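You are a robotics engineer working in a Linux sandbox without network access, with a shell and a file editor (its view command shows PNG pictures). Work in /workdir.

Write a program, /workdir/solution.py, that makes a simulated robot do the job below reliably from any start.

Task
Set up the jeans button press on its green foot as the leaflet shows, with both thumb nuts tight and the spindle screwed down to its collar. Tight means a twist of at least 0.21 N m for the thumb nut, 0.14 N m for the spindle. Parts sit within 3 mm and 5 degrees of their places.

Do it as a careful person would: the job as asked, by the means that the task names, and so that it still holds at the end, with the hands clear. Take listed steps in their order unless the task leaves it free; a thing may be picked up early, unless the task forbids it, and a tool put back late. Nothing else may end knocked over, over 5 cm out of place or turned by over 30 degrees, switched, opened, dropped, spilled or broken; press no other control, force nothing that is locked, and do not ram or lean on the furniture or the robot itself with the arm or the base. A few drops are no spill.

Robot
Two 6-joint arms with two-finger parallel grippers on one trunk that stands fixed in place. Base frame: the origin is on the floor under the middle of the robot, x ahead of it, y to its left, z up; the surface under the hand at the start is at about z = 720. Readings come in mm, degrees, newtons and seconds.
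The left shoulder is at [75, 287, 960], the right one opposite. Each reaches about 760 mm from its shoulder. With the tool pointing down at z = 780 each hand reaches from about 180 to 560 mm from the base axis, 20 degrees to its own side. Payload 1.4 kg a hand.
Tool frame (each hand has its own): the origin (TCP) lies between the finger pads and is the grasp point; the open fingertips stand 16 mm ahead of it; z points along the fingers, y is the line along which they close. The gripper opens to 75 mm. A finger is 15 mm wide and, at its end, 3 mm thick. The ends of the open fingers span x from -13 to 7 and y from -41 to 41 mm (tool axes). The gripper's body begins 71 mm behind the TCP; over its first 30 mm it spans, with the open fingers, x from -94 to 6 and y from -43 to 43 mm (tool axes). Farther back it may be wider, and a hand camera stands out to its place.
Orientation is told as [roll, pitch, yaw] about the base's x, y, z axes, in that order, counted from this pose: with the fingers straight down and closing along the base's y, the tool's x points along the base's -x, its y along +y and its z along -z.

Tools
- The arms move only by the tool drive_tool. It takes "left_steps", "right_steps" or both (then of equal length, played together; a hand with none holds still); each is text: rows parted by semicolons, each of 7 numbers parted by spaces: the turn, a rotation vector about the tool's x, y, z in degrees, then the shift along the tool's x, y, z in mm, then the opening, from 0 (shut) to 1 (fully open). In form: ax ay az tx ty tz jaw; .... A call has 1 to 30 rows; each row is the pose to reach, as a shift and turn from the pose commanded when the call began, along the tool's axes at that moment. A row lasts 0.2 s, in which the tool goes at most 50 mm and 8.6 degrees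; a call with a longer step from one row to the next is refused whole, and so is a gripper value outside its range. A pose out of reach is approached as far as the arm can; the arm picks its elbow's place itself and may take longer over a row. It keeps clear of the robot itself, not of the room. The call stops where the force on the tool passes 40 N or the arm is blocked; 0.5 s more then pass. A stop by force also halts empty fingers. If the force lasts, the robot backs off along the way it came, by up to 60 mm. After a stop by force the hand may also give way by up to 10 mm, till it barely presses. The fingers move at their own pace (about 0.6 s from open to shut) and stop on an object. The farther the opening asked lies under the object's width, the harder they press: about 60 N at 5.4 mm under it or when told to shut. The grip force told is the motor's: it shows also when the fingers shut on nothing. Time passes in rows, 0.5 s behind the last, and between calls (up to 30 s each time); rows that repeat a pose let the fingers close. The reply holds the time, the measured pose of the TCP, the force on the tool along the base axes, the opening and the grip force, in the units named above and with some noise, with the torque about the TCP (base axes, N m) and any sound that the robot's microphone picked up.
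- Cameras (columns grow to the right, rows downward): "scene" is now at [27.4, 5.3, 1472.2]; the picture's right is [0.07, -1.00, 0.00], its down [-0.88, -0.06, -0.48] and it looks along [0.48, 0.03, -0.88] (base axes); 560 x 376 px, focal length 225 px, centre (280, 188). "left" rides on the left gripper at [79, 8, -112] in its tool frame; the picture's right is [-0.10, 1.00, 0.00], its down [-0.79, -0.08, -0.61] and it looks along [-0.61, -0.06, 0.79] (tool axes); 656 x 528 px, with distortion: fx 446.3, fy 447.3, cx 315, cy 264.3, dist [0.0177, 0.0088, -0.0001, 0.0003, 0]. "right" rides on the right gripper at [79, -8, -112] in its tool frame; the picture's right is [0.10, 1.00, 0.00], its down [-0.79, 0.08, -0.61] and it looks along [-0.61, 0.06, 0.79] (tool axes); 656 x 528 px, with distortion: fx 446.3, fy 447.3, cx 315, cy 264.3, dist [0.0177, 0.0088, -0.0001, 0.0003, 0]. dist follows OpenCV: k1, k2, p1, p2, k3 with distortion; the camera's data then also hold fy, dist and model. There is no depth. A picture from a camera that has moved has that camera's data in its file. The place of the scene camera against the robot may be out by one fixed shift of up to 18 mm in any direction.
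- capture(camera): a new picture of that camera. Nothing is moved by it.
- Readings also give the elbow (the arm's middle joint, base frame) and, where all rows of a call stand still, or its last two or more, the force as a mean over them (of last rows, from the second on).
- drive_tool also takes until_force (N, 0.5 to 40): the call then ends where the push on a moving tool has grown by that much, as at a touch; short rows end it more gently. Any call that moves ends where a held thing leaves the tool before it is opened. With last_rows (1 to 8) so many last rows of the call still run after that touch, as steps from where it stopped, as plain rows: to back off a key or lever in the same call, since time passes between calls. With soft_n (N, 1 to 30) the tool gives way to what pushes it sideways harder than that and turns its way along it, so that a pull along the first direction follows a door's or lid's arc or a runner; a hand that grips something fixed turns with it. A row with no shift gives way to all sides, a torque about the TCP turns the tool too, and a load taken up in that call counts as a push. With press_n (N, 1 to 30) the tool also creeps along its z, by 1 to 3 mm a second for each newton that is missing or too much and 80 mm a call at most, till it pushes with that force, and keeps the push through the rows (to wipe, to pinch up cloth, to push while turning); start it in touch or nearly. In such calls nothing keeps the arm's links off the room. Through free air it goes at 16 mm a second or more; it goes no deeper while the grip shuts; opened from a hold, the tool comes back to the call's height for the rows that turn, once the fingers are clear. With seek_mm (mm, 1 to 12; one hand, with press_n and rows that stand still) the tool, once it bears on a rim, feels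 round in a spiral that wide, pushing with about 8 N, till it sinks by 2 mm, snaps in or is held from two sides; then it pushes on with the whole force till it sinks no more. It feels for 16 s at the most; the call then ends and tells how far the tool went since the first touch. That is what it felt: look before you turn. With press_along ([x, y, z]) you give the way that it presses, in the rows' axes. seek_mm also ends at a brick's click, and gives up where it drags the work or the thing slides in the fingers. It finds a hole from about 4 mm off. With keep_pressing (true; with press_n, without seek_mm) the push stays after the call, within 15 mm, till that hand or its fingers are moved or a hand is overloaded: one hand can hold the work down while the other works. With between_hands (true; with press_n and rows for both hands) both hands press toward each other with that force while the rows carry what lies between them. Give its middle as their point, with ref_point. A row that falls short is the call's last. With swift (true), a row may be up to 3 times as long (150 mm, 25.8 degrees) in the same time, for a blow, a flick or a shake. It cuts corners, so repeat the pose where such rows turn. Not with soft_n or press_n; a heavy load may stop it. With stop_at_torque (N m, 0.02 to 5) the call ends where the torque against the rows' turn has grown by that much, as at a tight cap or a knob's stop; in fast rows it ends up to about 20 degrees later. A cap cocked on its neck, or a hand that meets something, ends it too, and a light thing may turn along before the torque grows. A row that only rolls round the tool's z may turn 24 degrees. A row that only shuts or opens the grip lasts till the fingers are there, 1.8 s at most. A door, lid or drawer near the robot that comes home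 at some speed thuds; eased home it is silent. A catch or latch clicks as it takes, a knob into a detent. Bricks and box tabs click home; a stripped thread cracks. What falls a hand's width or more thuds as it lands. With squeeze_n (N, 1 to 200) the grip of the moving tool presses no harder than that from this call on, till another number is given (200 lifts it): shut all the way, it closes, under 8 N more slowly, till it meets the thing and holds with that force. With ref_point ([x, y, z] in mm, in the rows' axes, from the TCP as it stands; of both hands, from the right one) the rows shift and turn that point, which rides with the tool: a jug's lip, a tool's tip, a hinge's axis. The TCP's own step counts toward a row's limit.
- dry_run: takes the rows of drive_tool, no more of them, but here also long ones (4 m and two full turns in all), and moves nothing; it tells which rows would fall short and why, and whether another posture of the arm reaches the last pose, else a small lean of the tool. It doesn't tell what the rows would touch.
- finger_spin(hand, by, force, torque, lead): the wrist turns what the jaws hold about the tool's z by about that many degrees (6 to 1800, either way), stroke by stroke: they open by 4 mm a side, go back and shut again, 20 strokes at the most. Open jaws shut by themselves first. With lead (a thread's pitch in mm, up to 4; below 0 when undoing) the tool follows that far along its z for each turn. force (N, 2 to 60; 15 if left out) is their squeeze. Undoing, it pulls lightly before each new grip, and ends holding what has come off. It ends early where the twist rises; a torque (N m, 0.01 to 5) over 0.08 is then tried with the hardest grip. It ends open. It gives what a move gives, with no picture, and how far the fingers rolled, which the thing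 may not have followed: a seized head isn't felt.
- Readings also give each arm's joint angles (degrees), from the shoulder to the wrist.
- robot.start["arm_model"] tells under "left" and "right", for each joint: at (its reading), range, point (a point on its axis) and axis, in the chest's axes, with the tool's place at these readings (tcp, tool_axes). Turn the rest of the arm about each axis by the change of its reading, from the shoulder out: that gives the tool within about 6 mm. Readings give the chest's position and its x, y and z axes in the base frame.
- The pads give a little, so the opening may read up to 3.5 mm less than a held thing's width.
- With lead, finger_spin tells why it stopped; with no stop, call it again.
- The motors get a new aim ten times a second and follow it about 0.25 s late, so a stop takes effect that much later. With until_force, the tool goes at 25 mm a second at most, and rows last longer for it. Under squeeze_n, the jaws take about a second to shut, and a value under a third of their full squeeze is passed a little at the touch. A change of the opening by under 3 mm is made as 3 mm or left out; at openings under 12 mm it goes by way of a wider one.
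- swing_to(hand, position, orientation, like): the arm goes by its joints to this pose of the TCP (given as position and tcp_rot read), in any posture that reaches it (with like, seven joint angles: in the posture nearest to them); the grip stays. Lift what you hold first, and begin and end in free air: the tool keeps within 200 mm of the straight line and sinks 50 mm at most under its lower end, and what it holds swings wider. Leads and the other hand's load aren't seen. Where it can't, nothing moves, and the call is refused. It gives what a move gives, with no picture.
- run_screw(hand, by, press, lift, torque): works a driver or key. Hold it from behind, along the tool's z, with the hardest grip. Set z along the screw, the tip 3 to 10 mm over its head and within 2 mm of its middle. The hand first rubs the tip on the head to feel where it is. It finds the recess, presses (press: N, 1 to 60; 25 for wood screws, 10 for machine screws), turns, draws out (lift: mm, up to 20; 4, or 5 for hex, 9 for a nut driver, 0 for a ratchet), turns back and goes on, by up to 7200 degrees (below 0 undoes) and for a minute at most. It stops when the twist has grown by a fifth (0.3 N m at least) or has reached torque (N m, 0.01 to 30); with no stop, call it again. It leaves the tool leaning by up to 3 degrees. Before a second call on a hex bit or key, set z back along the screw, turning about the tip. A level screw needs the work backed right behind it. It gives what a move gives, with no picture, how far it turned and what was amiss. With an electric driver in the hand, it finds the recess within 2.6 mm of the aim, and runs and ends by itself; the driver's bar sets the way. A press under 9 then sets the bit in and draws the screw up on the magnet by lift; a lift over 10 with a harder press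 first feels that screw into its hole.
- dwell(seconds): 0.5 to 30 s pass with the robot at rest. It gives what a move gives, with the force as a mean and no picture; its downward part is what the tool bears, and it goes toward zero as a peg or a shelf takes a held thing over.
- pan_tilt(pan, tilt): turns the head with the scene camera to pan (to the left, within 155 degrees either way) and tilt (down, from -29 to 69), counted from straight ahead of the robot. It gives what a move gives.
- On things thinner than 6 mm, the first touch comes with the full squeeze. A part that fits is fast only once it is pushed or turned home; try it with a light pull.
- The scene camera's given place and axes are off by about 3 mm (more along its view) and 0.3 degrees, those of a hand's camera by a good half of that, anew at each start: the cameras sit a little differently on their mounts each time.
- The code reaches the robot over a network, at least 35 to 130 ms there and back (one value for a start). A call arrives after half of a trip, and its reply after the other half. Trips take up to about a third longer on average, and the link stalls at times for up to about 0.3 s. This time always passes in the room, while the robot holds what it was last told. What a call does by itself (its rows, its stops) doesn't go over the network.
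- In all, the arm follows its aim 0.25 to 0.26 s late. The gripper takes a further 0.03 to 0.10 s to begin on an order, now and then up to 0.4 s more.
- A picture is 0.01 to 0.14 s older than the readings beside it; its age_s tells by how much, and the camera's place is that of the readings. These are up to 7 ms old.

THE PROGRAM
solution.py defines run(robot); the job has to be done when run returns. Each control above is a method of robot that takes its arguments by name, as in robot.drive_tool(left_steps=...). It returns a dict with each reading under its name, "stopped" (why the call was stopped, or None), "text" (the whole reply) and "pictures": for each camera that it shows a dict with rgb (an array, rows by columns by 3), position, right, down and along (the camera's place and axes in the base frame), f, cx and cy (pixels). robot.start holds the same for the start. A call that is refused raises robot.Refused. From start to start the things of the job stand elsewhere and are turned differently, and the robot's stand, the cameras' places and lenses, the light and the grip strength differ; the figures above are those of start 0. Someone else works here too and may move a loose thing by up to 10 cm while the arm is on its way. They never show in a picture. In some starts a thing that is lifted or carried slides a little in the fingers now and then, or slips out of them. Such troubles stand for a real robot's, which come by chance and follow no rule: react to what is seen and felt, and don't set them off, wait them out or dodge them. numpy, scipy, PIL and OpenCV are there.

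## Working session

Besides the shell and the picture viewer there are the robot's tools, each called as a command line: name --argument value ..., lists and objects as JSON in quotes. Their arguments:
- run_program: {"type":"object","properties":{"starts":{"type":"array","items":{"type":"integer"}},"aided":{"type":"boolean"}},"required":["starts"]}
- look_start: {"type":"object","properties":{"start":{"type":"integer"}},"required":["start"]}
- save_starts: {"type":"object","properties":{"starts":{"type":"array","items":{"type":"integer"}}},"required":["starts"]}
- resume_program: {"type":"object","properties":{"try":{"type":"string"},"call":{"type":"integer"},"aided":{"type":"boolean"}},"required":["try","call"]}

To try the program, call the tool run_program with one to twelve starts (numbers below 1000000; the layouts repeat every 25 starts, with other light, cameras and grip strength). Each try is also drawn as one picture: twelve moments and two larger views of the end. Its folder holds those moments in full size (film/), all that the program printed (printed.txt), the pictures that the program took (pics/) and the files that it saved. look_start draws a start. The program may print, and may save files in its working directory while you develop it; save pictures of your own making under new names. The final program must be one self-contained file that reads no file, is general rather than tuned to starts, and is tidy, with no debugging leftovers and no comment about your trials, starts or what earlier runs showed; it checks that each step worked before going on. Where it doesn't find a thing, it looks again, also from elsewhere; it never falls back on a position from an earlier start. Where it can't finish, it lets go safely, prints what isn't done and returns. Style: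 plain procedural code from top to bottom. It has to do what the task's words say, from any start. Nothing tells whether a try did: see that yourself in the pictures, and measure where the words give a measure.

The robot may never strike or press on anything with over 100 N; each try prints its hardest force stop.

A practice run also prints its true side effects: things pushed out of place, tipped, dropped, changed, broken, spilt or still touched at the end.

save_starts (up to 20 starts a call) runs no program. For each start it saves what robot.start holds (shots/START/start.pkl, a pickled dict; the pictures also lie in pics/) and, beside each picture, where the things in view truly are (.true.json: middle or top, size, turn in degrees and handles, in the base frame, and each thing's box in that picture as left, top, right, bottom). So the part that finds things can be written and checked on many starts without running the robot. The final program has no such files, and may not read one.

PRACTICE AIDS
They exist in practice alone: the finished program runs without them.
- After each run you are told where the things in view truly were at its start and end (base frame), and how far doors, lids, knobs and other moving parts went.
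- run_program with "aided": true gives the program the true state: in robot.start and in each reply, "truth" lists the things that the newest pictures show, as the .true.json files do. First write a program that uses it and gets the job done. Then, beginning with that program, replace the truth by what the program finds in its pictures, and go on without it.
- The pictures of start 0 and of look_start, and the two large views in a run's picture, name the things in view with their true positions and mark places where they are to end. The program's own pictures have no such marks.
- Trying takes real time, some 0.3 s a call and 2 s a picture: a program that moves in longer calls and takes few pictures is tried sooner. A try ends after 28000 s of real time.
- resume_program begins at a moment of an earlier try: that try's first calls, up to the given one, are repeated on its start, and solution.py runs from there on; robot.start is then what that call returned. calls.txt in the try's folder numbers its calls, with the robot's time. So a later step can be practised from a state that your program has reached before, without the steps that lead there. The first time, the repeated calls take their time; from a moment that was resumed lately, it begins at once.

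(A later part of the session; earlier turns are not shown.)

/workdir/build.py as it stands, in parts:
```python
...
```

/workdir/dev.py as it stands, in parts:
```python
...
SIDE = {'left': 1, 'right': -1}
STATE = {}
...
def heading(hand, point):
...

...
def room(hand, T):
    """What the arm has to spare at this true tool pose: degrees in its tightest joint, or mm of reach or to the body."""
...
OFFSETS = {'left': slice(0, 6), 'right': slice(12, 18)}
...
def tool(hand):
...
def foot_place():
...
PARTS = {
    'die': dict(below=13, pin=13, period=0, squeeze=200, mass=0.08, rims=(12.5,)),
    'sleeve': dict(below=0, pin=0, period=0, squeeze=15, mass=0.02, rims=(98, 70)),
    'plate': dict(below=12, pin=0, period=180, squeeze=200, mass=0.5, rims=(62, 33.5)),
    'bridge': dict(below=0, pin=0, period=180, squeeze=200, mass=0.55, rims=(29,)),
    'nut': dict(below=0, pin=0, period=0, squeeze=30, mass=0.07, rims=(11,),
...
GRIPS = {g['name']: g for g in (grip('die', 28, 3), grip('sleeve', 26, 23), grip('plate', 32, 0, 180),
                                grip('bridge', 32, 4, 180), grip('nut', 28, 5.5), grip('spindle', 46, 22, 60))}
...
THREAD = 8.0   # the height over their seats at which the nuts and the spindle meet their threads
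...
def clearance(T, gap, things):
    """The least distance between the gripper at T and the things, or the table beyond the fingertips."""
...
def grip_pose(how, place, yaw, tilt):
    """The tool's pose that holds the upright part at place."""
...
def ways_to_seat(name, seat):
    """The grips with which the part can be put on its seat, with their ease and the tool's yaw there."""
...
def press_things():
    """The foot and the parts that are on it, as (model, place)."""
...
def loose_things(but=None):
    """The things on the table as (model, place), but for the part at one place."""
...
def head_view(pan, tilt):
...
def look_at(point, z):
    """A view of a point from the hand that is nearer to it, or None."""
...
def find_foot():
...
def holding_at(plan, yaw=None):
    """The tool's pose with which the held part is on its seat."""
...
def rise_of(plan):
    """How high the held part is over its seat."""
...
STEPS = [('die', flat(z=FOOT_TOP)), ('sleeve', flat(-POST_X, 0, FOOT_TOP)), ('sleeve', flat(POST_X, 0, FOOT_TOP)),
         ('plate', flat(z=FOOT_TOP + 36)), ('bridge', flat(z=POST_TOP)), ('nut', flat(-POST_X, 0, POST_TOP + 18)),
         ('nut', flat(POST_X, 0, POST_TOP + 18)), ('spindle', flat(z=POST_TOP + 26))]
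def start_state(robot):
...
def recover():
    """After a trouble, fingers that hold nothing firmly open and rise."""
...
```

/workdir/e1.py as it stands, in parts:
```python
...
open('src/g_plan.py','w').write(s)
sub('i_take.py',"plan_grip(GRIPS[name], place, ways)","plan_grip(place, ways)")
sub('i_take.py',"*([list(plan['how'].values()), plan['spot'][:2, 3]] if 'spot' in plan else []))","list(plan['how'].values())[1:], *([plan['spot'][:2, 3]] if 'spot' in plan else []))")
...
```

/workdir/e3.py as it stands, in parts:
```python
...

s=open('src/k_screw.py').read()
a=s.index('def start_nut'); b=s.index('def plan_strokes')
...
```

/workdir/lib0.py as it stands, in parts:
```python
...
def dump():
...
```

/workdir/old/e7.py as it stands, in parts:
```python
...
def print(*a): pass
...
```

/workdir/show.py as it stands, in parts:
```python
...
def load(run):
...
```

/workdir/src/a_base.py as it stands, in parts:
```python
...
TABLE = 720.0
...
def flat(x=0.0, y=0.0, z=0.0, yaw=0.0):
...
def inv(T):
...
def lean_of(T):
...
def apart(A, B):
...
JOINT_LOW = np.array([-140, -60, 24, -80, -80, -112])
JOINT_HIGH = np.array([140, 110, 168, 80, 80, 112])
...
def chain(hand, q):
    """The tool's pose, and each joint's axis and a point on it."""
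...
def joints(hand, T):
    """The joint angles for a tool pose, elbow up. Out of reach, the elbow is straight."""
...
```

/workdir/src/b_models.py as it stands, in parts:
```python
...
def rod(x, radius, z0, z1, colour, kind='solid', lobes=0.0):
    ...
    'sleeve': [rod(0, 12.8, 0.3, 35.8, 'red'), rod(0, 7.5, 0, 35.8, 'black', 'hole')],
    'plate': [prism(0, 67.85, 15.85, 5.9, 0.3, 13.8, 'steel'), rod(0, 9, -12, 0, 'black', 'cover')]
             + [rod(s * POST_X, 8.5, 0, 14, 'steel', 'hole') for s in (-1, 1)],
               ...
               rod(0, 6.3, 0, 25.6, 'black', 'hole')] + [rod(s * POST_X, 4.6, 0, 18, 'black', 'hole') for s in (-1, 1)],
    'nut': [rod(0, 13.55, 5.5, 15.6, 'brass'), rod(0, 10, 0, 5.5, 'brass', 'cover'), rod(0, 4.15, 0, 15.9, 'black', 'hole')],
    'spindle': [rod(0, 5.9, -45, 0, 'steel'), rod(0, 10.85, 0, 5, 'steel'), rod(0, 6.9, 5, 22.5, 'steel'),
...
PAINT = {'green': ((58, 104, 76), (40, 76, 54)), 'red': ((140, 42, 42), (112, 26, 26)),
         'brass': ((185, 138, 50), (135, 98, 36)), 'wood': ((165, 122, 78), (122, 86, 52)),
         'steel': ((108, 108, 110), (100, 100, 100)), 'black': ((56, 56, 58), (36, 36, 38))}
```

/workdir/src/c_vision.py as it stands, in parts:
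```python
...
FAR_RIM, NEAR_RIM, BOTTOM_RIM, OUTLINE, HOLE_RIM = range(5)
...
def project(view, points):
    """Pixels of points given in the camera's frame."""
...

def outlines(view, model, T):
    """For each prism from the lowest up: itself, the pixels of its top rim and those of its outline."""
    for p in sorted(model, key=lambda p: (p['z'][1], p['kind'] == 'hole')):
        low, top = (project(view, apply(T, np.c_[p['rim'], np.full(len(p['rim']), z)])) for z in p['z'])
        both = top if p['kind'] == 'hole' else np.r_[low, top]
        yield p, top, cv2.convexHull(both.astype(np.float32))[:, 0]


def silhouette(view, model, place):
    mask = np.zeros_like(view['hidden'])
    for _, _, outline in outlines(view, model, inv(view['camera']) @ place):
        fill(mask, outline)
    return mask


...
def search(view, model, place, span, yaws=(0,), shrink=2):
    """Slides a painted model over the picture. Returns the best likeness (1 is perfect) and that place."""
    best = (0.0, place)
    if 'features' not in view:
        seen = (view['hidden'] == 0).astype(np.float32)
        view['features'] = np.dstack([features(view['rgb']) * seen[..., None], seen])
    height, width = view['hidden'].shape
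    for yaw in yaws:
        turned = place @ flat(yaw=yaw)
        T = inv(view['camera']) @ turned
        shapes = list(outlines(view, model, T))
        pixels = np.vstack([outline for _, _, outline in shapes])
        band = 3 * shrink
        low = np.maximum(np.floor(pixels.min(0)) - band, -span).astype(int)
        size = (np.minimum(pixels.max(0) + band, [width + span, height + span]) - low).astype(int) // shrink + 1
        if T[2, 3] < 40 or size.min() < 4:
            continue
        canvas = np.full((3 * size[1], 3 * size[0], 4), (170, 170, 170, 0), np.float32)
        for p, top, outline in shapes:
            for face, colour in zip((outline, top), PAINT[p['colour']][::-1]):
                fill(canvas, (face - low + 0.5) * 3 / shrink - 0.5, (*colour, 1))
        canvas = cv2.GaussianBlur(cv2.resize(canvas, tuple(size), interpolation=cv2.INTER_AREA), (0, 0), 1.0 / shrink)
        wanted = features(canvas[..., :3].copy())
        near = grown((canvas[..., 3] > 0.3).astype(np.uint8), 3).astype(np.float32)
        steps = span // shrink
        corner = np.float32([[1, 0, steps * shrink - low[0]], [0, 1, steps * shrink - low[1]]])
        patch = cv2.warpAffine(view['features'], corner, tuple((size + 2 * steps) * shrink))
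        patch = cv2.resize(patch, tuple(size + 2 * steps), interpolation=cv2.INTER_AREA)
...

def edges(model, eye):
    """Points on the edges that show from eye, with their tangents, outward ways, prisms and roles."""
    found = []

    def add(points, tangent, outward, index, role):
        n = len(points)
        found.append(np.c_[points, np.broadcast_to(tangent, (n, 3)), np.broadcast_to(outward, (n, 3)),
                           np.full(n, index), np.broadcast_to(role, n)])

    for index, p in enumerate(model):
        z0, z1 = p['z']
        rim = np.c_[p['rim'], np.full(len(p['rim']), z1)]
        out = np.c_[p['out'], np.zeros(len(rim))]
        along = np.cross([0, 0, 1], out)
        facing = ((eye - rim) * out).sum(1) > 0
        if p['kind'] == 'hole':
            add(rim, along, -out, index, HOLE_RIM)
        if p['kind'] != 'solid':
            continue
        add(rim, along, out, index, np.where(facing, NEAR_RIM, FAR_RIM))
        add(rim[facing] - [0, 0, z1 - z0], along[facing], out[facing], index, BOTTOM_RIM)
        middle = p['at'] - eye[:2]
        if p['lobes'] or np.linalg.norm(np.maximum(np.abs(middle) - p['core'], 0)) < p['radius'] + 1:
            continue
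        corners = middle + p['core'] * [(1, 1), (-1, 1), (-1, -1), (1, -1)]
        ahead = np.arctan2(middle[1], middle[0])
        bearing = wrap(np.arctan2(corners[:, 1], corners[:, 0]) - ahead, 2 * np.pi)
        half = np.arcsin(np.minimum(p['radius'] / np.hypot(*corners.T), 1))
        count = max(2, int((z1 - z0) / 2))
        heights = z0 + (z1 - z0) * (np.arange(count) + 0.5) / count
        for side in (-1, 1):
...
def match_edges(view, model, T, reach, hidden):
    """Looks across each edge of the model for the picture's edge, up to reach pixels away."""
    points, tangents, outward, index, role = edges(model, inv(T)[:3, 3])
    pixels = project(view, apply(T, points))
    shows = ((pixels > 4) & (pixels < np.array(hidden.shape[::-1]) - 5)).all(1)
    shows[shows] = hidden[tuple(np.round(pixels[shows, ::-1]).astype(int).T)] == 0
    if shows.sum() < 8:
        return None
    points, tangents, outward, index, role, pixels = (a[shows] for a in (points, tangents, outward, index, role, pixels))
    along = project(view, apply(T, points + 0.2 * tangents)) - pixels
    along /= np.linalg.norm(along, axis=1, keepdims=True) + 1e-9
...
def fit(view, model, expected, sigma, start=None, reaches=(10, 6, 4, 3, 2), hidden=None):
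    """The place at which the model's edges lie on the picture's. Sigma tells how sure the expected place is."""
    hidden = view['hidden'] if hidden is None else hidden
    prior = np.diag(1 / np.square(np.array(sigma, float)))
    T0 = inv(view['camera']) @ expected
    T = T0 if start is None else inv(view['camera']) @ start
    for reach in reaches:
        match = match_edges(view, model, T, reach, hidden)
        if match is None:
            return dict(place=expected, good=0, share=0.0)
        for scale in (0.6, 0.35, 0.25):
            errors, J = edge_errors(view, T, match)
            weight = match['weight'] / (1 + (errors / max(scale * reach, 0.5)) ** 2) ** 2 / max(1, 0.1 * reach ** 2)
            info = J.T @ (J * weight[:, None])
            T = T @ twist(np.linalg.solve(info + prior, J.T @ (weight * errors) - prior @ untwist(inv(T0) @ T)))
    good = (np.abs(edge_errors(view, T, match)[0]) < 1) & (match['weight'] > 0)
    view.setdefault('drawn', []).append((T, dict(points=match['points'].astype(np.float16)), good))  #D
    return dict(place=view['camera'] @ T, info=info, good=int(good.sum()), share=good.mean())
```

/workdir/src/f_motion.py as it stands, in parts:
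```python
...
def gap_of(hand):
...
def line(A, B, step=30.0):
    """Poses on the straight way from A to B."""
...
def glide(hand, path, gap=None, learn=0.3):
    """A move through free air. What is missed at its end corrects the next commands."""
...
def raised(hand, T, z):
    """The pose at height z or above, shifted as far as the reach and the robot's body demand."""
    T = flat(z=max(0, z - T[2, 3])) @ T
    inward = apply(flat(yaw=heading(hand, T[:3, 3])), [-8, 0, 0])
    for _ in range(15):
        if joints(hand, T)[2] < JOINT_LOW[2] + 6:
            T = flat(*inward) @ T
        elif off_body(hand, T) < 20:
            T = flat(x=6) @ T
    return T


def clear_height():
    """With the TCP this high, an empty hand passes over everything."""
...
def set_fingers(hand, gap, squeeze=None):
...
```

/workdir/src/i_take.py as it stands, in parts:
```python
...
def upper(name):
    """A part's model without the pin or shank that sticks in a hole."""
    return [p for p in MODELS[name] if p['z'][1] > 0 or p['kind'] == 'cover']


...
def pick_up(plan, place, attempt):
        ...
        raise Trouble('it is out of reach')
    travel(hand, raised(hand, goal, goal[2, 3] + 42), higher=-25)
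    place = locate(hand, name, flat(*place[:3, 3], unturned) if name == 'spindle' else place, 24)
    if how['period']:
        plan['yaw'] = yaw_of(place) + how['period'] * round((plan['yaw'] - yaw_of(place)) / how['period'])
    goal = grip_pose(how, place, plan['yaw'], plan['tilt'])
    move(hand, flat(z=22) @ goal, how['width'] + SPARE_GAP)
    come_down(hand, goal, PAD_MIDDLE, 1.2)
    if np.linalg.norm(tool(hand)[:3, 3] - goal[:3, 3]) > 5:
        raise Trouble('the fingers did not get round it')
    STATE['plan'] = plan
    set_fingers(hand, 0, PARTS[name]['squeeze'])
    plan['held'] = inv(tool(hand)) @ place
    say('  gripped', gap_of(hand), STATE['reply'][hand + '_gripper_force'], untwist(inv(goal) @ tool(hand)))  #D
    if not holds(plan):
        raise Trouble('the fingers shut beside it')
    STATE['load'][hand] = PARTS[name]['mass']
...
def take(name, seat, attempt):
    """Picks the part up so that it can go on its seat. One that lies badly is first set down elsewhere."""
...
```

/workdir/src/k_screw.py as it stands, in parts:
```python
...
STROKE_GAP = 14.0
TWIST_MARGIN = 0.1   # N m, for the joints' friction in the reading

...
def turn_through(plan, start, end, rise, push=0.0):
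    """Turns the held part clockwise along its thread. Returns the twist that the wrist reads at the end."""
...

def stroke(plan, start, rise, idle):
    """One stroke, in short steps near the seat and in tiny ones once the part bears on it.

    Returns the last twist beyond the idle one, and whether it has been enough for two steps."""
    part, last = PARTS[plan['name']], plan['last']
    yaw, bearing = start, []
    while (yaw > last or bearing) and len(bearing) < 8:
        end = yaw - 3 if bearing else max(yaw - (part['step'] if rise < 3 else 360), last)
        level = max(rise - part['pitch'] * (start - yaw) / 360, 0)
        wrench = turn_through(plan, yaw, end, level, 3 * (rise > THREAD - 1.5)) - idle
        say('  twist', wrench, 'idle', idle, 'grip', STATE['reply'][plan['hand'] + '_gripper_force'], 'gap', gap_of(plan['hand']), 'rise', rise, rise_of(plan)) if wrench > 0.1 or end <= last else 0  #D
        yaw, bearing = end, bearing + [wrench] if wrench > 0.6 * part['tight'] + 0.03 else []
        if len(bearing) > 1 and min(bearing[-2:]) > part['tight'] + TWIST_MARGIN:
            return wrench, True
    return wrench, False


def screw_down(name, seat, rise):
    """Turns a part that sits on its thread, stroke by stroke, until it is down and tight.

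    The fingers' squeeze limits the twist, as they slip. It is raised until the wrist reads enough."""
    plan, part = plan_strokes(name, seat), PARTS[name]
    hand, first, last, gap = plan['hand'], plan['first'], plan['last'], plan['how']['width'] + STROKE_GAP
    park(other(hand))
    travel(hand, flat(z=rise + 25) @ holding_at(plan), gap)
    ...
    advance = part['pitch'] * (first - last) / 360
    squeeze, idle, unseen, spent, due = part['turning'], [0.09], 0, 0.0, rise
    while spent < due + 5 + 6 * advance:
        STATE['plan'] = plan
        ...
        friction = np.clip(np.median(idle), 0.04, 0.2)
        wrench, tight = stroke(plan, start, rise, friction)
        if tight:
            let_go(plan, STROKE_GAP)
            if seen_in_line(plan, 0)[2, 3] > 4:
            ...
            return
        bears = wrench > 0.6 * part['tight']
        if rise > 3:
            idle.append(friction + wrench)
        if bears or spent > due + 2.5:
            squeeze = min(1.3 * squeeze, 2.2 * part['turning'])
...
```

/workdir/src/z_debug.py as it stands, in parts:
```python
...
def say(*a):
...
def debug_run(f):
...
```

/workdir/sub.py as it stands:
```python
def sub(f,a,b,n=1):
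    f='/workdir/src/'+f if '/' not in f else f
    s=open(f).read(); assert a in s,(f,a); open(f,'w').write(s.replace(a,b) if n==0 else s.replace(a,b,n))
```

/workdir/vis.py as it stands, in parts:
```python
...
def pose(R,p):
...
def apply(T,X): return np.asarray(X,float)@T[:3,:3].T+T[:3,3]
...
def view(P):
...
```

```bash
cd /workdir && cat > st.py <<'EOF'
from dev import *
import sys
def state_at(run,call):
    L=pickle.load(open('/workdir/runs/%s/log.pkl'%run,'rb')); STATE.clear(); STATE.update(L['state']); STATE.update(pickle.loads(L['snaps'][call])); STATE['clouds']={}
    STATE['reply']=pickle.load(open('/workdir/shots/0/start.pkl','rb')); return L
EOF
python3 - <<'EOF'
from st import *
state_at('041_start17',424)
print([(n,T[:3,3]) for _,n,T in STATE['loose']], foot_place()[:3,3], STATE['errors'])
name,seat=STEPS[6]; ways=ways_to_seat(name,seat); print([(w['hand'][0],w['tilt'],round(w['ease'],2)) for w in ways])
place=[T for _,n,T in STATE['loose'] if n=='nut'][0]; things=press_things()+loose_things(but=place); how=GRIPS['nut']
for h in SIDE:
  for tilt in (0,5,10,15,25,35,45):
    print(h[0],tilt,' '.join('%3d/%-3d'%(room(h,grip_pose(how,place,heading(h,place[:3,3])+o,tilt)),clearance(grip_pose(how,place,heading(h,place[:3,3])+o,tilt),46,things)) for o in range(-120,121,20)))
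EOF
```

```text
[('nut', array([ 723.7, -678.9,  720. ])), ('full block', array([ 539.8, -160.7,  720. ])), ('plate on rest', array([577.1, 169.2, 720. ]))] [427.   54.7 719. ] [  2.1  -0.4   0.3  -1.6  -3.2  -0.6  -0.2  -1.4   1.5  -0.1  -0.   -0.   -0.1  -0.3  -0.   -2.8   1.4   0.3  -0.4  -1.1  -1.3  -0.1  -0.   -0.   11.1 -10.4   0.7  -1. ]
[('l', 5, 0.91), ('l', 10, 0.94), ('l', 15, 0.98), ('l', 20, 0.94), ('l', 25, 0.89), ('l', 30, 0.84), ('l', 35, 0.8), ('l', 40, 0.76), ('l', 45, 0.71), ('l', 50, 0.67), ('l', 55, 0.63), ('r', 25, 0.4), ('r', 30, 0.55), ('r', 35, 0.68), ('r', 40, 0.65), ('r', 45, 0.61), ('r', 50, 0.66), ('r', 55, 0.62)]
l 0 -20/-8  -20/-8  -20/-8  -20/-8  -20/-8  -20/-8  -20/-8  -20/-8  -20/-8  -20/-8  -20/-8  -20/-8  -20/-8 
l 5 -20/-8  -20/-8  -20/-8  -20/-8  -20/-8  -20/-8  -20/-8  -20/-8  -20/-8  -20/-8  -20/-8  -20/-8  -20/-8 
l 10 -20/-8  -20/-8  -20/-8  -20/-8  -20/-8  -20/-8  -20/-8  -20/-8  -20/-8  -20/-8  -20/-8  -20/-8  -20/-8 
l 15 -20/-8  -20/-8  -20/-8  -20/-8  -20/-8  -20/-8  -20/-8  -20/-8  -20/-8  -20/-8  -20/-8  -20/-8  -20/-8 
l 25 -20/-8  -20/-8  -20/-8  -20/-8  -20/-8  -20/-8  -20/-8  -20/-8  -20/-8  -20/-8  -20/-8  -20/-8  -20/-8 
l 35 -20/-8  -20/-8  -20/-8  -20/-8  -20/-8  -20/-8  -20/-8  -20/-8  -20/-8  -20/-8  -20/-8  -20/-8  -20/-8 
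l 45 -20/-8  -20/-8  -20/-8  -20/-8  -20/-8  -20/-8  -20/-8  -20/-8  -20/-8  -20/-8  -20/-8  -20/-8  -20/-8 
r 0 -20/-8  -20/-8  -20/-8  -20/-8  -20/-8  -20/-8  -20/-8  -20/-8  -20/-8  -20/-8  -20/-8  -20/-8  -20/-8 
r 5 -20/-8  -20/-8  -20/-8  -20/-8  -20/-8  -20/-8  -20/-8  -20/-8  -20/-8  -20/-8  -20/-8  -20/-8  -20/-8 
r 10 -20/-8  -20/-8  -20/-8  -20/-8  -20/-8  -20/-8  -20/-8  -20/-8  -20/-8  -20/-8  -20/-8  -20/-8  -20/-8 
r 15 -20/-8  -20/-8  -20/-8  -20/-8  -20/-8  -20/-8  -20/-8  -20/-8  -20/-8  -20/-8  -20/-8  -20/-8  -20/-8 
r 25 -20/-8  -20/-8  -20/-8  -20/-8  -20/-8  -20/-8  -20/-8  -20/-8  -20/-8  -20/-8  -20/-8  -20/-8  -20/-8 
r 35 -20/-8  -20/-8  -20/-8  -20/-8  -20/-8  -20/-8  -20/-8  -20/-8  -20/-8  -20/-8  -20/-8  -20/-8  -20/-8 
r 45 -20/-8  -20/-8  -20/-8  -20/-8  -20/-8  -20/-8  -20/-8  -20/-8  -20/-8  -20/-8  -20/-8  -20/-8  -20/-8 
```

```bash
cd /workdir && cp -r src src_041 && cat > e4.py <<'EOF'
from sub import sub
# --- raised: within the joints' ranges
sub('f_motion.py','''    """The pose at height z or above, shifted as far as the reach and the robot's body demand."""''','''    """The pose at height z or above, shifted and tilted as far as the joints and the robot's body demand."""''')
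sub('f_motion.py','''            T = flat(x=6) @ T
    return T
''','''            T = flat(x=6) @ T
    q, offsets = joints(hand, T), STATE['errors'][OFFSETS[hand]]
    q[3:5] = np.clip(q, JOINT_LOW + offsets - 1, JOINT_HIGH + offsets + 1)[3:5]
    return chain(hand, q)[0]
''')
sub('i_take.py',"    if np.linalg.norm(tool(hand)[:3, 3] - goal[:3, 3]) > 5:","    if apart(tool(hand), goal) > 6 or tool(hand)[2, 3] > goal[2, 3] + 4.5:")

# --- vision for parts that lie in any way
s=open('src/c_vision.py').read()
a=s.index('def outlines'); b=s.index('def silhouette')
s=s[:a]+'''def outlines(view, model, T):
    """For each prism, the farthest first: itself, and the pixels of its nearer end and of its outline."""
    eye = inv(T)[2, 3]
    for p in sorted(model, key=lambda p: (min(eye - p['z'][0], p['z'][1] - eye, 0), p['kind'] == 'hole')):
        far, near = (project(view, apply(T, np.c_[p['rim'], np.full(len(p['rim']), z)]))
                     for z in p['z'][::1 if eye > np.mean(p['z']) else -1])
        both = near if p['kind'] == 'hole' else np.r_[far, near]
        yield p, near, cv2.convexHull(both.astype(np.float32))[:, 0]


'''+s[b:]
s=s.replace("        turned = place @ flat(yaw=yaw)\n","        turned = flat(*place[:3, 3], yaw) @ pose(place[:3, :3], 0)\n")
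s=s.replace('''        for p, top, outline in shapes:
            for face, colour in zip((outline, top), PAINT[p['colour']][::-1]):''','''        for p, end, outline in shapes:
            for face, colour in zip((outline, end), PAINT[p['colour']][::-1 if abs(place[2, 2]) > 0.7 else 1]):''')
a=s.index("        rim = np.c_[p['rim'], np.full(len(p['rim']), z1)]"); b=s.index("        middle = p['at'] - eye[:2]")
s=s[:a]+'''        if p['kind'] == 'cover' or (p['kind'] == 'under' and eye[2] > z1 + 60):
            continue
        out = np.c_[p['out'], np.zeros(len(p['out']))]
        along = np.cross([0, 0, 1], out)
        for z, way in ((z1, 1), (z0, -1)):
            rim = np.c_[p['rim'], np.full(len(out), z)]
            facing, end_shows = ((eye - rim) * out).sum(1) > 0, (eye[2] - z) * way > 0
            if p['kind'] == 'hole':
                add(rim[:len(rim) * end_shows], along[:len(rim) * end_shows], -out[:len(rim) * end_shows], index, HOLE_RIM)
            elif end_shows:
                add(rim, along, out, index, np.where(facing, NEAR_RIM, FAR_RIM))
            else:
                add(rim[facing], along[facing], out[facing] + [0, 0, way], index, BOTTOM_RIM)
'''+s[b:]
s=s.replace('''            if p['kind'] == 'hole':
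                add(rim[:len(rim) * end_shows], along[:len(rim) * end_shows], -out[:len(rim) * end_shows], index, HOLE_RIM)
            elif end_shows:
                add(rim, along, out, index, np.where(facing, NEAR_RIM, FAR_RIM))
            else:
''','''            if end_shows and p['kind'] == 'hole':
                add(rim, along, -out, index, HOLE_RIM)
            elif end_shows:
                add(rim, along, out, index, np.where(facing, NEAR_RIM, FAR_RIM))
            elif p['kind'] != 'hole':
''')
s=s.replace("        if p['lobes'] or np.linalg.norm(","        if p['kind'] == 'hole' or p['lobes'] or np.linalg.norm(")
s=s.replace('''Sigma tells how sure the expected place is."""''','''Sigma tells how sure the expected place is,
    along and about the base's axes."""''').replace('''    prior = np.diag(1 / np.square(np.array(sigma, float)))
''','''    level = np.kron(np.eye(2), expected[:3, :3]) / np.array(sigma, float)[:, None]
    prior = level.T @ level
''')
s=s.replace("(p['kind'] == 'under' and eye[2] > z1 + 60)","(p['kind'] == 'under' and eye[2] > z1 and upright)").replace("def edges(model, eye):","def edges(model, eye, upright):").replace("edges(model, inv(T)[:3, 3])","edges(model, inv(T)[:3, 3], lean_of(view['camera'] @ T) < 45)")
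s=s.replace(" and eye[2] > z1 and upright)"," and upright)")
open('src/c_vision.py','w').write(s)
sub('b_models.py',"""Its kind is 'solid', 'hole' or 'cover' (edges unused).\"\"\"""","""Its kind is 'solid', 'hole', 'cover' (edges unused)
    or 'under' (in the shadow, with edges unused, while the part is upright).\"\"\"""")
sub('b_models.py',"rod(0, 9, -12, 0, 'black', 'cover')","rod(0, 9, -12, 0, 'black', 'under')")
sub('b_models.py',"rod(0, 10, 0, 5.5, 'brass', 'cover')","rod(0, 10, 0, 5.5, 'brass', 'under')")
sub('i_take.py',"p['kind'] == 'cover']","p['kind'] == 'under']")

# --- strokes
s=open('src/k_screw.py').read()
a=s.index('def stroke('); b=s.index('def screw_down')
s=s[:a]+'''def stroke(plan, start, rise, idle):
    """One stroke, in short steps near the seat and in tiny ones once the part bears on it. It ends where the
    fingers slip. Returns the twists beyond the idle one that were read last, while it bore."""
    part, last = PARTS[plan['name']], plan['last']
    yaw, bearing = start, []
    while yaw > last - 4 * len(bearing[:1]) and len(bearing) < 8:
        before = tool(plan['hand']) @ plan['held']
        end = yaw - 3 if bearing else max(yaw - (part['step'] if rise < 3 else 360), last)
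        level = max(rise - part['pitch'] * (start - yaw) / 360, 0)
        wrench = turn_through(plan, yaw, end, level, 3 * (rise > THREAD - 1.5)) - idle
        say('  twist', wrench, 'idle', idle, 'grip', STATE['reply'][plan['hand'] + '_gripper_force'], 'gap', gap_of(plan['hand']), 'rise', rise, rise_of(plan), 'walk', apart(before, tool(plan['hand']) @ plan['held'])) if wrench > 0.1 or end <= last else 0  #D
        yaw = end
        if bearing or wrench > 0.6 * part['tight'] + 0.03:
            bearing.append(wrench)
            if is_tight(plan, bearing) or wrench < max(bearing) - 0.08 or apart(before, tool(plan['hand']) @ plan['held']) > 4:
                break
    return bearing or [wrench]


def is_tight(plan, twists):
    return sum(wrench > PARTS[plan['name']]['tight'] + TWIST_MARGIN for wrench in twists) > 1


'''+s[b:]
s=s.replace("TWIST_MARGIN = 0.1 ","TWIST_MARGIN = 0.08")
s=s.replace('''        wrench, tight = stroke(plan, start, rise, friction)
        if tight:
''','''        twists = stroke(plan, start, rise, friction)
        recent = recent[-8:] * (max(twists) > 0.6 * part['tight']) + twists
        if is_tight(plan, recent):
''').replace('''        bears = wrench > 0.6 * part['tight']
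        if rise > 3:
            idle.append(friction + wrench)
''','''        bears = max(twists) > 0.6 * part['tight']
        if rise > 3:
            idle.append(friction + twists[-1])
''').replace("    squeeze, idle, unseen, spent, due = part['turning'], [0.09], 0, 0.0, rise\n","    squeeze, idle, recent, unseen, spent, due = part['turning'], [0.09], [], 0, 0.0, rise\n")
open('src/k_screw.py','w').write(s)
EOF
python3 e4.py && cat > x16.py <<'EOF'

def run(robot):
    start_state(robot)
    find_foot()
    rng = np.random.default_rng(int(abs(STATE['errors'][0]) * 1e5))
    out = []
    names = {'die': 'cup die', 'sleeve': 'sleeve', 'plate': 'punch plate', 'bridge': 'bridge', 'nut': 'thumb nut', 'spindle': 'spindle'}
    for k in (1, 5, 4, 3, 0, 7):
        name, seat = STEPS[k]
        try:
            plan = take(name, seat, 0)
            hand = plan['hand']; plan['foot'] = foot_place()
            origin = (tool(hand) @ plan['held'])[:3, 3] - [0, 0, PARTS[name]['below'] + 22]
            goal = flat(z=PARTS[name]['rims'][0] + 18) @ holding_at(plan)
            z = clear_height() + PARTS[name]['below'] + plan['how']['tip']
            up = raised(hand, tool(hand), z)
            path = line(tool(hand), up, 10) + line(up, raised(hand, goal, z), 10)
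            n = min(int(rng.uniform(1, 22)), len(path) - 3)
            glide(hand, path[:n][::-3][::-1])
            at = (tool(hand) @ plan['held'])[:3, 3]
            STATE['load'][hand] = 0
            set_fingers(hand, plan['how']['width'] + 3); set_fingers(hand, 75); STATE['plan'] = None
            head_view(0, 58)
            ts = [t for t in TRUTH[0] if names[name] in t['name']]
            if not ts:
                print(name, 'from', (at - origin).round(), 'UNSEEN'); look_at(np.r_[at[:2], TABLE], TABLE + 200)
                ts = [t for t in TRUTH[0] if names[name] in t['name']]
            if not ts: continue
            t = min(ts, key=lambda t: np.hypot(*(t['centre'][:2] - at[:2])) - 200 * (t['tilt'] > 5))
            print(name, 'from', (at - origin).round(), 'lies', (t['centre'] - np.r_[at[:2], TABLE]).round(), t['tilt'])
            look_at(np.r_[t['centre'][:2], TABLE + 10], TABLE + 170)
            out.append((name, CALLS[0], t))
            STATE['loose'] = [s for s in STATE['loose'] if s[1] != 'plate on rest' or name != 'plate']
        except Trouble as e:
            print(name, 'trouble', str(e)[:50]); recover()
    pickle.dump(out, open('drops.pkl', 'wb'))
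run = debug_run(run)
EOF
python3 build.py x16.py
```

```text
1872 lines
```

run_program --starts '[1,2,7,11,15,16,21,22]' --aided true

```text
start 1: the program ran to its end; ended at 276 s after 189 calls; force stops 0; side effects: none; picture: runs/042_start1/film.png
truly, at the start (base frame, mm): cup die middle [566.0, -102.0, 756.0], turned -106.0 degrees; punch plate middle [549.0, 328.0, 743.0], turned -84.0 degrees; bridge middle [343.0, 193.0, 733.0], turned 101.0 degrees; spring sleeve middle [652.0, 336.0, 738.0], turned 149.0 degrees; spring sleeve middle [374.0, 60.0, 738.0], turned -5.0 degrees; thumb nut middle [379.0, -48.0, 728.0], turned -180.0 degrees; thumb nut middle [561.0, 152.0, 728.0], turned 73.0 degrees; spindle middle [542.0, -184.0, 765.0], turned -106.0 degrees; plate rest middle [549.0, 328.0, 731.0], turned -84.0 degrees; die block middle [554.0, -146.0, 738.0], turned -106.0 degrees
truly, at the end (base frame, mm): 
sleeve from [ 38.  -2. 158.] lies [  9. -11.  18.] 0
nut from [  2.  -0. 155.] lies [ 6. -7.  8.] 0
bridge from [  3.  -1. 108.] lies [ 4. -6. 13.] 0
plate from [-23. -74. 148.] UNSEEN
die from [-10.  18. 138.] UNSEEN
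spindle from [ 2.  1. 85.] UNSEEN

start 2: the program ran to its end; ended at 252 s after 178 calls; force stops 0; side effects: none; picture: runs/042_start2/film.png
truly, at the start (base frame, mm): cup die middle [496.0, -81.0, 756.0], turned -109.0 degrees; punch plate middle [455.0, 237.0, 743.0], turned -74.0 degrees; bridge middle [558.0, 76.0, 733.0], turned -12.0 degrees; spring sleeve middle [263.0, 108.0, 738.0], turned 20.0 degrees; spring sleeve middle [462.0, 346.0, 738.0], turned -69.0 degrees; thumb nut middle [353.0, -103.0, 728.0], turned 59.0 degrees; thumb nut middle [340.0, -181.0, 728.0], turned 149.0 degrees; spindle middle [468.0, -161.0, 765.0], turned -109.0 degrees; die block middle [481.0, -123.0, 738.0], turned -109.0 degrees; plate rest middle [455.0, 237.0, 731.0], turned -74.0 degrees; scrap tray middle [417.0, -425.0, 737.0], turned -90.0 degrees
truly, at the end (base frame, mm): cup die middle [524.0, -48.0, 734.0], turned 140.0 degrees; punch plate middle [455.0, 237.0, 743.0], turned -74.0 degrees; bridge middle [557.0, 77.0, 733.0], turned -13.0 degrees; spring sleeve middle [263.0, 108.0, 738.0], turned 20.0 degrees; spring sleeve middle [468.0, 315.0, 738.0], turned -74.0 degrees; thumb nut middle [353.0, -103.0, 728.0], turned 59.0 degrees; thumb nut middle [344.0, -179.0, 728.0], turned 149.0 degrees; spindle middle [476.0, -164.0, 765.0], turned -126.0 degrees; die block middle [503.0, -133.0, 738.0], turned -130.0 degrees; scrap tray middle [417.0, -425.0, 737.0], turned -90.0 degrees; plate rest middle [455.0, 237.0, 731.0], turned -74.0 degrees; leaflet middle [767.0, 24.0, 853.0], turned -86.0 degrees
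sleeve from [  1. -33. 158.] lies [ 1. -0. 18.] 0
nut from [ 2.  0. 99.] lies [ 5. -1.  8.] 0
bridge from [-3.  2. 30.] lies [-1.  1. 13.] 0
plate trouble it is not where it was seen
die from [-24.  43. 138.] lies [ 58. -11.  14.] 90
spindle from [ -1.   1. 143.] lies [ 1.  0. 45.] 0

start 7: the program ran to its end; ended at 266 s after 194 calls; force stops 0; side effects: none; picture: runs/042_start7/film.png
truly, at the start (base frame, mm): cup die middle [542.0, -54.0, 756.0], turned -111.0 degrees; punch plate middle [448.0, 249.0, 743.0], turned -70.0 degrees; bridge middle [296.0, 318.0, 733.0], turned 114.0 degrees; spring sleeve middle [491.0, 357.0, 738.0], turned -73.0 degrees; spring sleeve middle [527.0, 167.0, 738.0], turned -37.0 degrees; thumb nut middle [412.0, -292.0, 728.0], turned -154.0 degrees; thumb nut middle [517.0, 57.0, 728.0], turned -39.0 degrees; spindle middle [511.0, -133.0, 765.0], turned -111.0 degrees; plate rest middle [448.0, 249.0, 731.0], turned -70.0 degrees; die block middle [525.0, -96.0, 738.0], turned -111.0 degrees
truly, at the end (base frame, mm): cup die middle [541.0, -52.0, 763.0], turned -108.0 degrees; punch plate middle [448.0, 249.0, 743.0], turned -70.0 degrees; bridge middle [302.0, 317.0, 733.0], turned 114.0 degrees; spring sleeve middle [495.0, 357.0, 738.0], turned -72.0 degrees; spring sleeve middle [527.0, 167.0, 738.0], turned -37.0 degrees; thumb nut middle [413.0, -291.0, 728.0], turned -155.0 degrees; thumb nut middle [517.0, 57.0, 728.0], turned -39.0 degrees; spindle middle [509.0, -134.0, 765.0], turned -110.0 degrees; die block middle [523.0, -97.0, 738.0], turned -111.0 degrees; scrap tray middle [417.0, -425.0, 737.0], turned -90.0 degrees; leaflet middle [735.0, 19.0, 853.0], turned -91.0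 degrees; plate rest middle [448.0, 249.0, 731.0], turned -70.0 degrees
sleeve from [ 1.  0. 31.] lies [-10.   3.  18.] 0
nut from [  1.  -0. 120.] lies [-3.  2.  8.] 0
bridge from [ 2. -0. 89.] lies [-9. -2. 13.] 0
plate from [  2.  -1. 102.] lies [-10.   5.  23.] 0
die from [-5. -3. 99.] lies [ 3.  7. 43.] 27
spindle from [ 0.  0. 93.] lies [-6.  5. 45.] 0

start 11: the program ran to its end; ended at 271 s after 179 calls; force stops 0; side effects: press die was dropped, not set down; press ram was dropped, not set down; press nut0 was dropped, not set down; press spindle was dropped, not set down; picture: runs/042_start11/film.png
truly, at the start (base frame, mm): cup die middle [617.0, -48.0, 756.0], turned -102.0 degrees; punch plate middle [508.0, 297.0, 743.0], turned -82.0 degrees; bridge middle [499.0, 466.0, 733.0], turned 142.0 degrees; spring sleeve middle [383.0, 277.0, 738.0], turned 153.0 degrees; spring sleeve middle [406.0, 341.0, 738.0], turned 178.0 degrees; thumb nut middle [427.0, -7.0, 728.0], turned -168.0 degrees; thumb nut middle [391.0, -126.0, 728.0], turned 149.0 degrees; spindle middle [600.0, -131.0, 765.0], turned -102.0 degrees; plate rest middle [508.0, 297.0, 731.0], turned -82.0 degrees; die block middle [608.0, -92.0, 738.0], turned -102.0 degrees
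truly, at the end (base frame, mm): cup die middle [557.0, 260.0, 734.0], turned 178.0 degrees; punch plate middle [502.0, 260.0, 740.0], turned -93.0 degrees; bridge middle [408.0, 440.0, 733.0], turned 144.0 degrees; spring sleeve middle [383.0, 277.0, 738.0], turned 153.0 degrees; spring sleeve middle [433.0, 366.0, 732.0], turned 72.0 degrees; thumb nut middle [426.0, -8.0, 728.0], turned -169.0 degrees; thumb nut middle [391.0, -126.0, 728.0], turned 149.0 degrees; spindle middle [515.0, -277.0, 753.0], turned -22.0 degrees; scrap tray middle [517.0, -375.0, 737.0], turned -90.0 degrees; die block middle [604.0, -89.0, 738.0], turned -100.0 degrees; grader lid middle [507.0, -600.0, 844.0], turned -90.0 degrees; red sieve middle [507.0, -600.0, 822.0], turned -90.0 degrees; cracked sieve middle [507.0, -600.0, 801.0], turned -90.0 degrees; blue sieve middle [507.0, -600.0, 780.0], turned -90.0 degrees; green sieve middle [507.0, -600.0, 759.0], turned -90.0 degrees; grader base middle [507.0, -600.0, 795.0], turned -90.0 degrees
sleeve from [  7. -19. 154.] lies [17. 46. 12.] 90
nut from [ -1.   1. 146.] lies [4. 3. 8.] 0
bridge trouble it is not where it was seen
plate from [ -1. -49. 146.] lies [-8. 17. 20.] 10
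die from [-56.  81. 141.] lies [  1. 229.  14.] 90
spindle from [  0.   8. 155.] lies [ -77. -150.   33.] 107

start 15: the program ran to its end; ended at 259 s after 178 calls; force stops 0; side effects: none; picture: runs/042_start15/film.png
truly, at the start (base frame, mm): cup die middle [597.0, -32.0, 756.0], turned -101.0 degrees; punch plate middle [418.0, 296.0, 743.0], turned -110.0 degrees; bridge middle [578.0, 210.0, 733.0], turned 81.0 degrees; spring sleeve middle [497.0, 1.0, 738.0], turned 22.0 degrees; spring sleeve middle [342.0, -68.0, 738.0], turned 179.0 degrees; thumb nut middle [401.0, -203.0, 728.0], turned -148.0 degrees; thumb nut middle [260.0, 77.0, 728.0], turned 89.0 degrees; spindle middle [580.0, -115.0, 765.0], turned -101.0 degrees; plate rest middle [418.0, 296.0, 731.0], turned -110.0 degrees; die block middle [588.0, -76.0, 738.0], turned -101.0 degrees
truly, at the end (base frame, mm): 
sleeve from [ 2.  1. 99.] lies [ 5. -1. 18.] 0
nut trouble it is not where it was seen
bridge from [-10.   1. 109.] lies [58.  3. 13.] 0
plate from [  2. -38. 146.] lies [ 26. -20.  16.] 90
die from [-81.  39. 136.] UNSEEN
spindle from [-12.  -5. 142.] UNSEEN

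start 16: the program ran to its end; ended at 267 s after 188 calls; force stops 0; side effects: none; picture: runs/042_start16/film.png
truly, at the start (base frame, mm): cup die middle [502.0, -169.0, 756.0], turned -123.0 degrees; punch plate middle [581.0, 279.0, 743.0], turned -66.0 degrees; bridge middle [407.0, 300.0, 733.0], turned -101.0 degrees; spring sleeve middle [634.0, 111.0, 738.0], turned -32.0 degrees; spring sleeve middle [345.0, -20.0, 738.0], turned 144.0 degrees; thumb nut middle [589.0, 23.0, 728.0], turned 22.0 degrees; thumb nut middle [303.0, -157.0, 728.0], turned 49.0 degrees; spindle middle [456.0, -241.0, 765.0], turned -123.0 degrees; die block middle [478.0, -207.0, 738.0], turned -123.0 degrees; plate rest middle [581.0, 279.0, 731.0], turned -66.0 degrees
truly, at the end (base frame, mm): 
sleeve from [ 1.  1. 90.] lies [ 7. 35. 12.] 90
nut trouble the right hand was stopped: stopped in row 4 (righ
bridge from [  1.  -1. 146.] UNSEEN
plate from [-5.  2. 91.] UNSEEN
die from [ 2. -0. 84.] UNSEEN
spindle from [  6.  80. 150.] UNSEEN

start 21: the program ran to its end; ended at 285 s after 198 calls; force stops 0; side effects: none; picture: runs/042_start21/film.png
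truly, at the start (base frame, mm): cup die middle [501.0, -78.0, 756.0], turned -76.0 degrees; punch plate middle [413.0, 347.0, 743.0], turned -58.0 degrees; bridge middle [547.0, 197.0, 733.0], turned 162.0 degrees; spring sleeve middle [516.0, 57.0, 738.0], turned -145.0 degrees; spring sleeve middle [429.0, -73.0, 738.0], turned 118.0 degrees; thumb nut middle [322.0, -116.0, 728.0], turned 0.0 degrees; thumb nut middle [606.0, 3.0, 728.0], turned 35.0 degrees; spindle middle [522.0, -160.0, 765.0], turned -76.0 degrees; plate rest middle [413.0, 347.0, 731.0], turned -58.0 degrees; die block middle [512.0, -121.0, 738.0], turned -76.0 degrees; scrap tray middle [417.0, -375.0, 737.0], turned -90.0 degrees
truly, at the end (base frame, mm): cup die middle [500.0, -78.0, 756.0], turned -70.0 degrees; punch plate middle [436.0, 282.0, 733.0], turned -20.0 degrees; bridge middle [551.0, 195.0, 733.0], turned 162.0 degrees; spring sleeve middle [516.0, 57.0, 738.0], turned -145.0 degrees; spring sleeve middle [428.0, -16.0, 732.0], turned -88.0 degrees; thumb nut middle [321.0, -121.0, 728.0], turned -2.0 degrees; thumb nut middle [606.0, 3.0, 728.0], turned 35.0 degrees; spindle middle [463.0, -162.0, 753.0], turned 77.0 degrees; die block middle [511.0, -121.0, 738.0], turned -76.0 degrees; scrap tray middle [417.0, -375.0, 737.0], turned -90.0 degrees; plate rest middle [448.0, 425.0, 731.0], turned 0.0 degrees; blue sieve middle [407.0, -600.0, 780.0], turned -90.0 degrees; green sieve middle [407.0, -600.0, 759.0], turned -90.0 degrees; grader base middle [407.0, -600.0, 795.0], turned -90.0 degrees
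sleeve from [ 2.  1. 43.] lies [ 2. 63. 12.] 90
nut from [-1.  1. 39.] lies [6. 6. 8.] 0
bridge from [ 2. -0. 71.] lies [ 1. 10. 13.] 0
plate from [  3. -51. 145.] lies [14. -5. 13.] 180
die from [ -1.   0. 117.] lies [ 8.  7. 36.] 0
spindle from [-28.  75. 156.] lies [-26. -69.  33.] 107

start 22: the program ran to its end; ended at 311 s after 224 calls; force stops 0; side effects: none; picture: runs/042_start22/film.png
truly, at the start (base frame, mm): cup die middle [453.0, -130.0, 756.0], turned -128.0 degrees; punch plate middle [407.0, 225.0, 743.0], turned -120.0 degrees; bridge middle [551.0, 30.0, 733.0], turned 66.0 degrees; spring sleeve middle [539.0, 205.0, 738.0], turned -119.0 degrees; spring sleeve middle [327.0, 16.0, 738.0], turned 18.0 degrees; thumb nut middle [447.0, -281.0, 728.0], turned -8.0 degrees; thumb nut middle [268.0, 43.0, 728.0], turned 69.0 degrees; spindle middle [401.0, -197.0, 765.0], turned -128.0 degrees; die block middle [426.0, -165.0, 738.0], turned -128.0 degrees; plate rest middle [407.0, 225.0, 731.0], turned -120.0 degrees; scrap tray middle [417.0, -425.0, 737.0], turned -90.0 degrees
truly, at the end (base frame, mm): cup die middle [453.0, -131.0, 766.0], turned -123.0 degrees; punch plate middle [393.0, 285.0, 738.0], turned 144.0 degrees; bridge middle [293.0, -101.0, 733.0], turned -43.0 degrees; spring sleeve middle [539.0, 205.0, 738.0], turned -119.0 degrees; spring sleeve middle [342.0, 63.0, 732.0], turned -19.0 degrees; thumb nut middle [451.0, -283.0, 728.0], turned -10.0 degrees; thumb nut middle [268.0, 43.0, 728.0], turned 69.0 degrees; spindle middle [401.0, -196.0, 765.0], turned -127.0 degrees; die block middle [425.0, -165.0, 738.0], turned -128.0 degrees; scrap tray middle [417.0, -425.0, 737.0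], turned -90.0 degrees; plate rest middle [417.0, 263.0, 731.0], turned -132.0 degrees; red sieve middle [407.0, -650.0, 822.0], turned -90.0 degrees; cracked sieve middle [407.0, -650.0, 801.0], turned -90.0 degrees; blue sieve middle [407.0, -650.0, 780.0], turned -90.0 degrees
sleeve from [  2.   2. 143.] lies [18. 44. 12.] 90
nut from [  2.   0. 144.] lies [15.  7.  8.] 0
bridge from [  2.  -2. 107.] lies [ 2.  1. 13.] 0
plate from [  6. -66. 144.] lies [-20. 133.  18.] 176
die from [ -3.  21. 138.] lies [ 14. -14.  46.] 60
spindle from [  2.  -1. 133.] lies [ 9.  8. 45.] 0
```

```bash
cd /workdir; for s in 2 11 15 16; do echo == $s; grep -E -B4 "STOP|SOUND.*stopped" runs/042_start$s/debug.txt | cut -c1-260 | head -8; grep -E "near" runs/042_start$s/debug.txt | awk '$4<0.7' | cut -c1-160; done; ls runs/042_start16/film | head -20
```

```text
== 2
[128 183]   near 0.56 [(0.29, 107), (0.21, 86)] [402.8 269.5 719.8] [45.7 29.2 -0.2  0.1  0.  -8.5]
== 11
[102 155]   near 0.18 [(0.0, 0), (0.0, 0)] [499.8 477.6 719.5] [  9.4 -10.   -0.   -0.    0.   -8. ]
[108 168]   near 0.61 [(0.72, 292), (0.71, 287)] [509.8 290.9 718.6] [-2.9 -6.9 -1.4  0.1  0.1  0.2]
[108 168]   near 0.57 [(0.19, 40), (0.9, 194)] [509.9 290.7 740.1] [-0.2  0.  -0.5 -0.   0.  -0.1]
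== 15
[79 120]   near 0.22 [(0.0, 0), (0.0, 0)] [ 403.6 -189.4  718.2] [ 6.4 13.8  0.   0.   0.   0. ]
== 16
[78 118]   near 0.86 [(0.8, 94), (0.8, 94)] [ 307.8 -166.8  718.5] [-0.9  0.9 -1.3 -0.   0.   0. ]
[81 123]     down 1 [ 0.2 -0.1  0.5] 0.36
[82 125]   gripped 27.0 30.1 [ 0.7 -0.4  0.1  0.3  0.2  0.2]
[85 127]   in hand nut 0.75 58 [-0.3 -0.  -0.1  0.3 -0.3 -0. ] y 0.7
[86 129]   STOP stopped in row 4 (right hand): the held thing left the tool; the commanded pose is now the measured one right joints allow a turn about the tool's z of: [140.0, -110.0] | stopped in row 4 (right hand): the held thing left the tool; the commande
[121 178]   near 0.69 [(0.28, 72), (0.88, 224)] [602.6 260.3 741.2] [ 0.  -0.  -0.   0.  -0.1  0. ]
00_0s.png
01_19s.png
02_42s.png
03_62s.png
04_84s.png
05_108s.png
06_129s.png
07_152s.png
08_181s.png
09_205s.png
10_236s.png
11_267s.png
```

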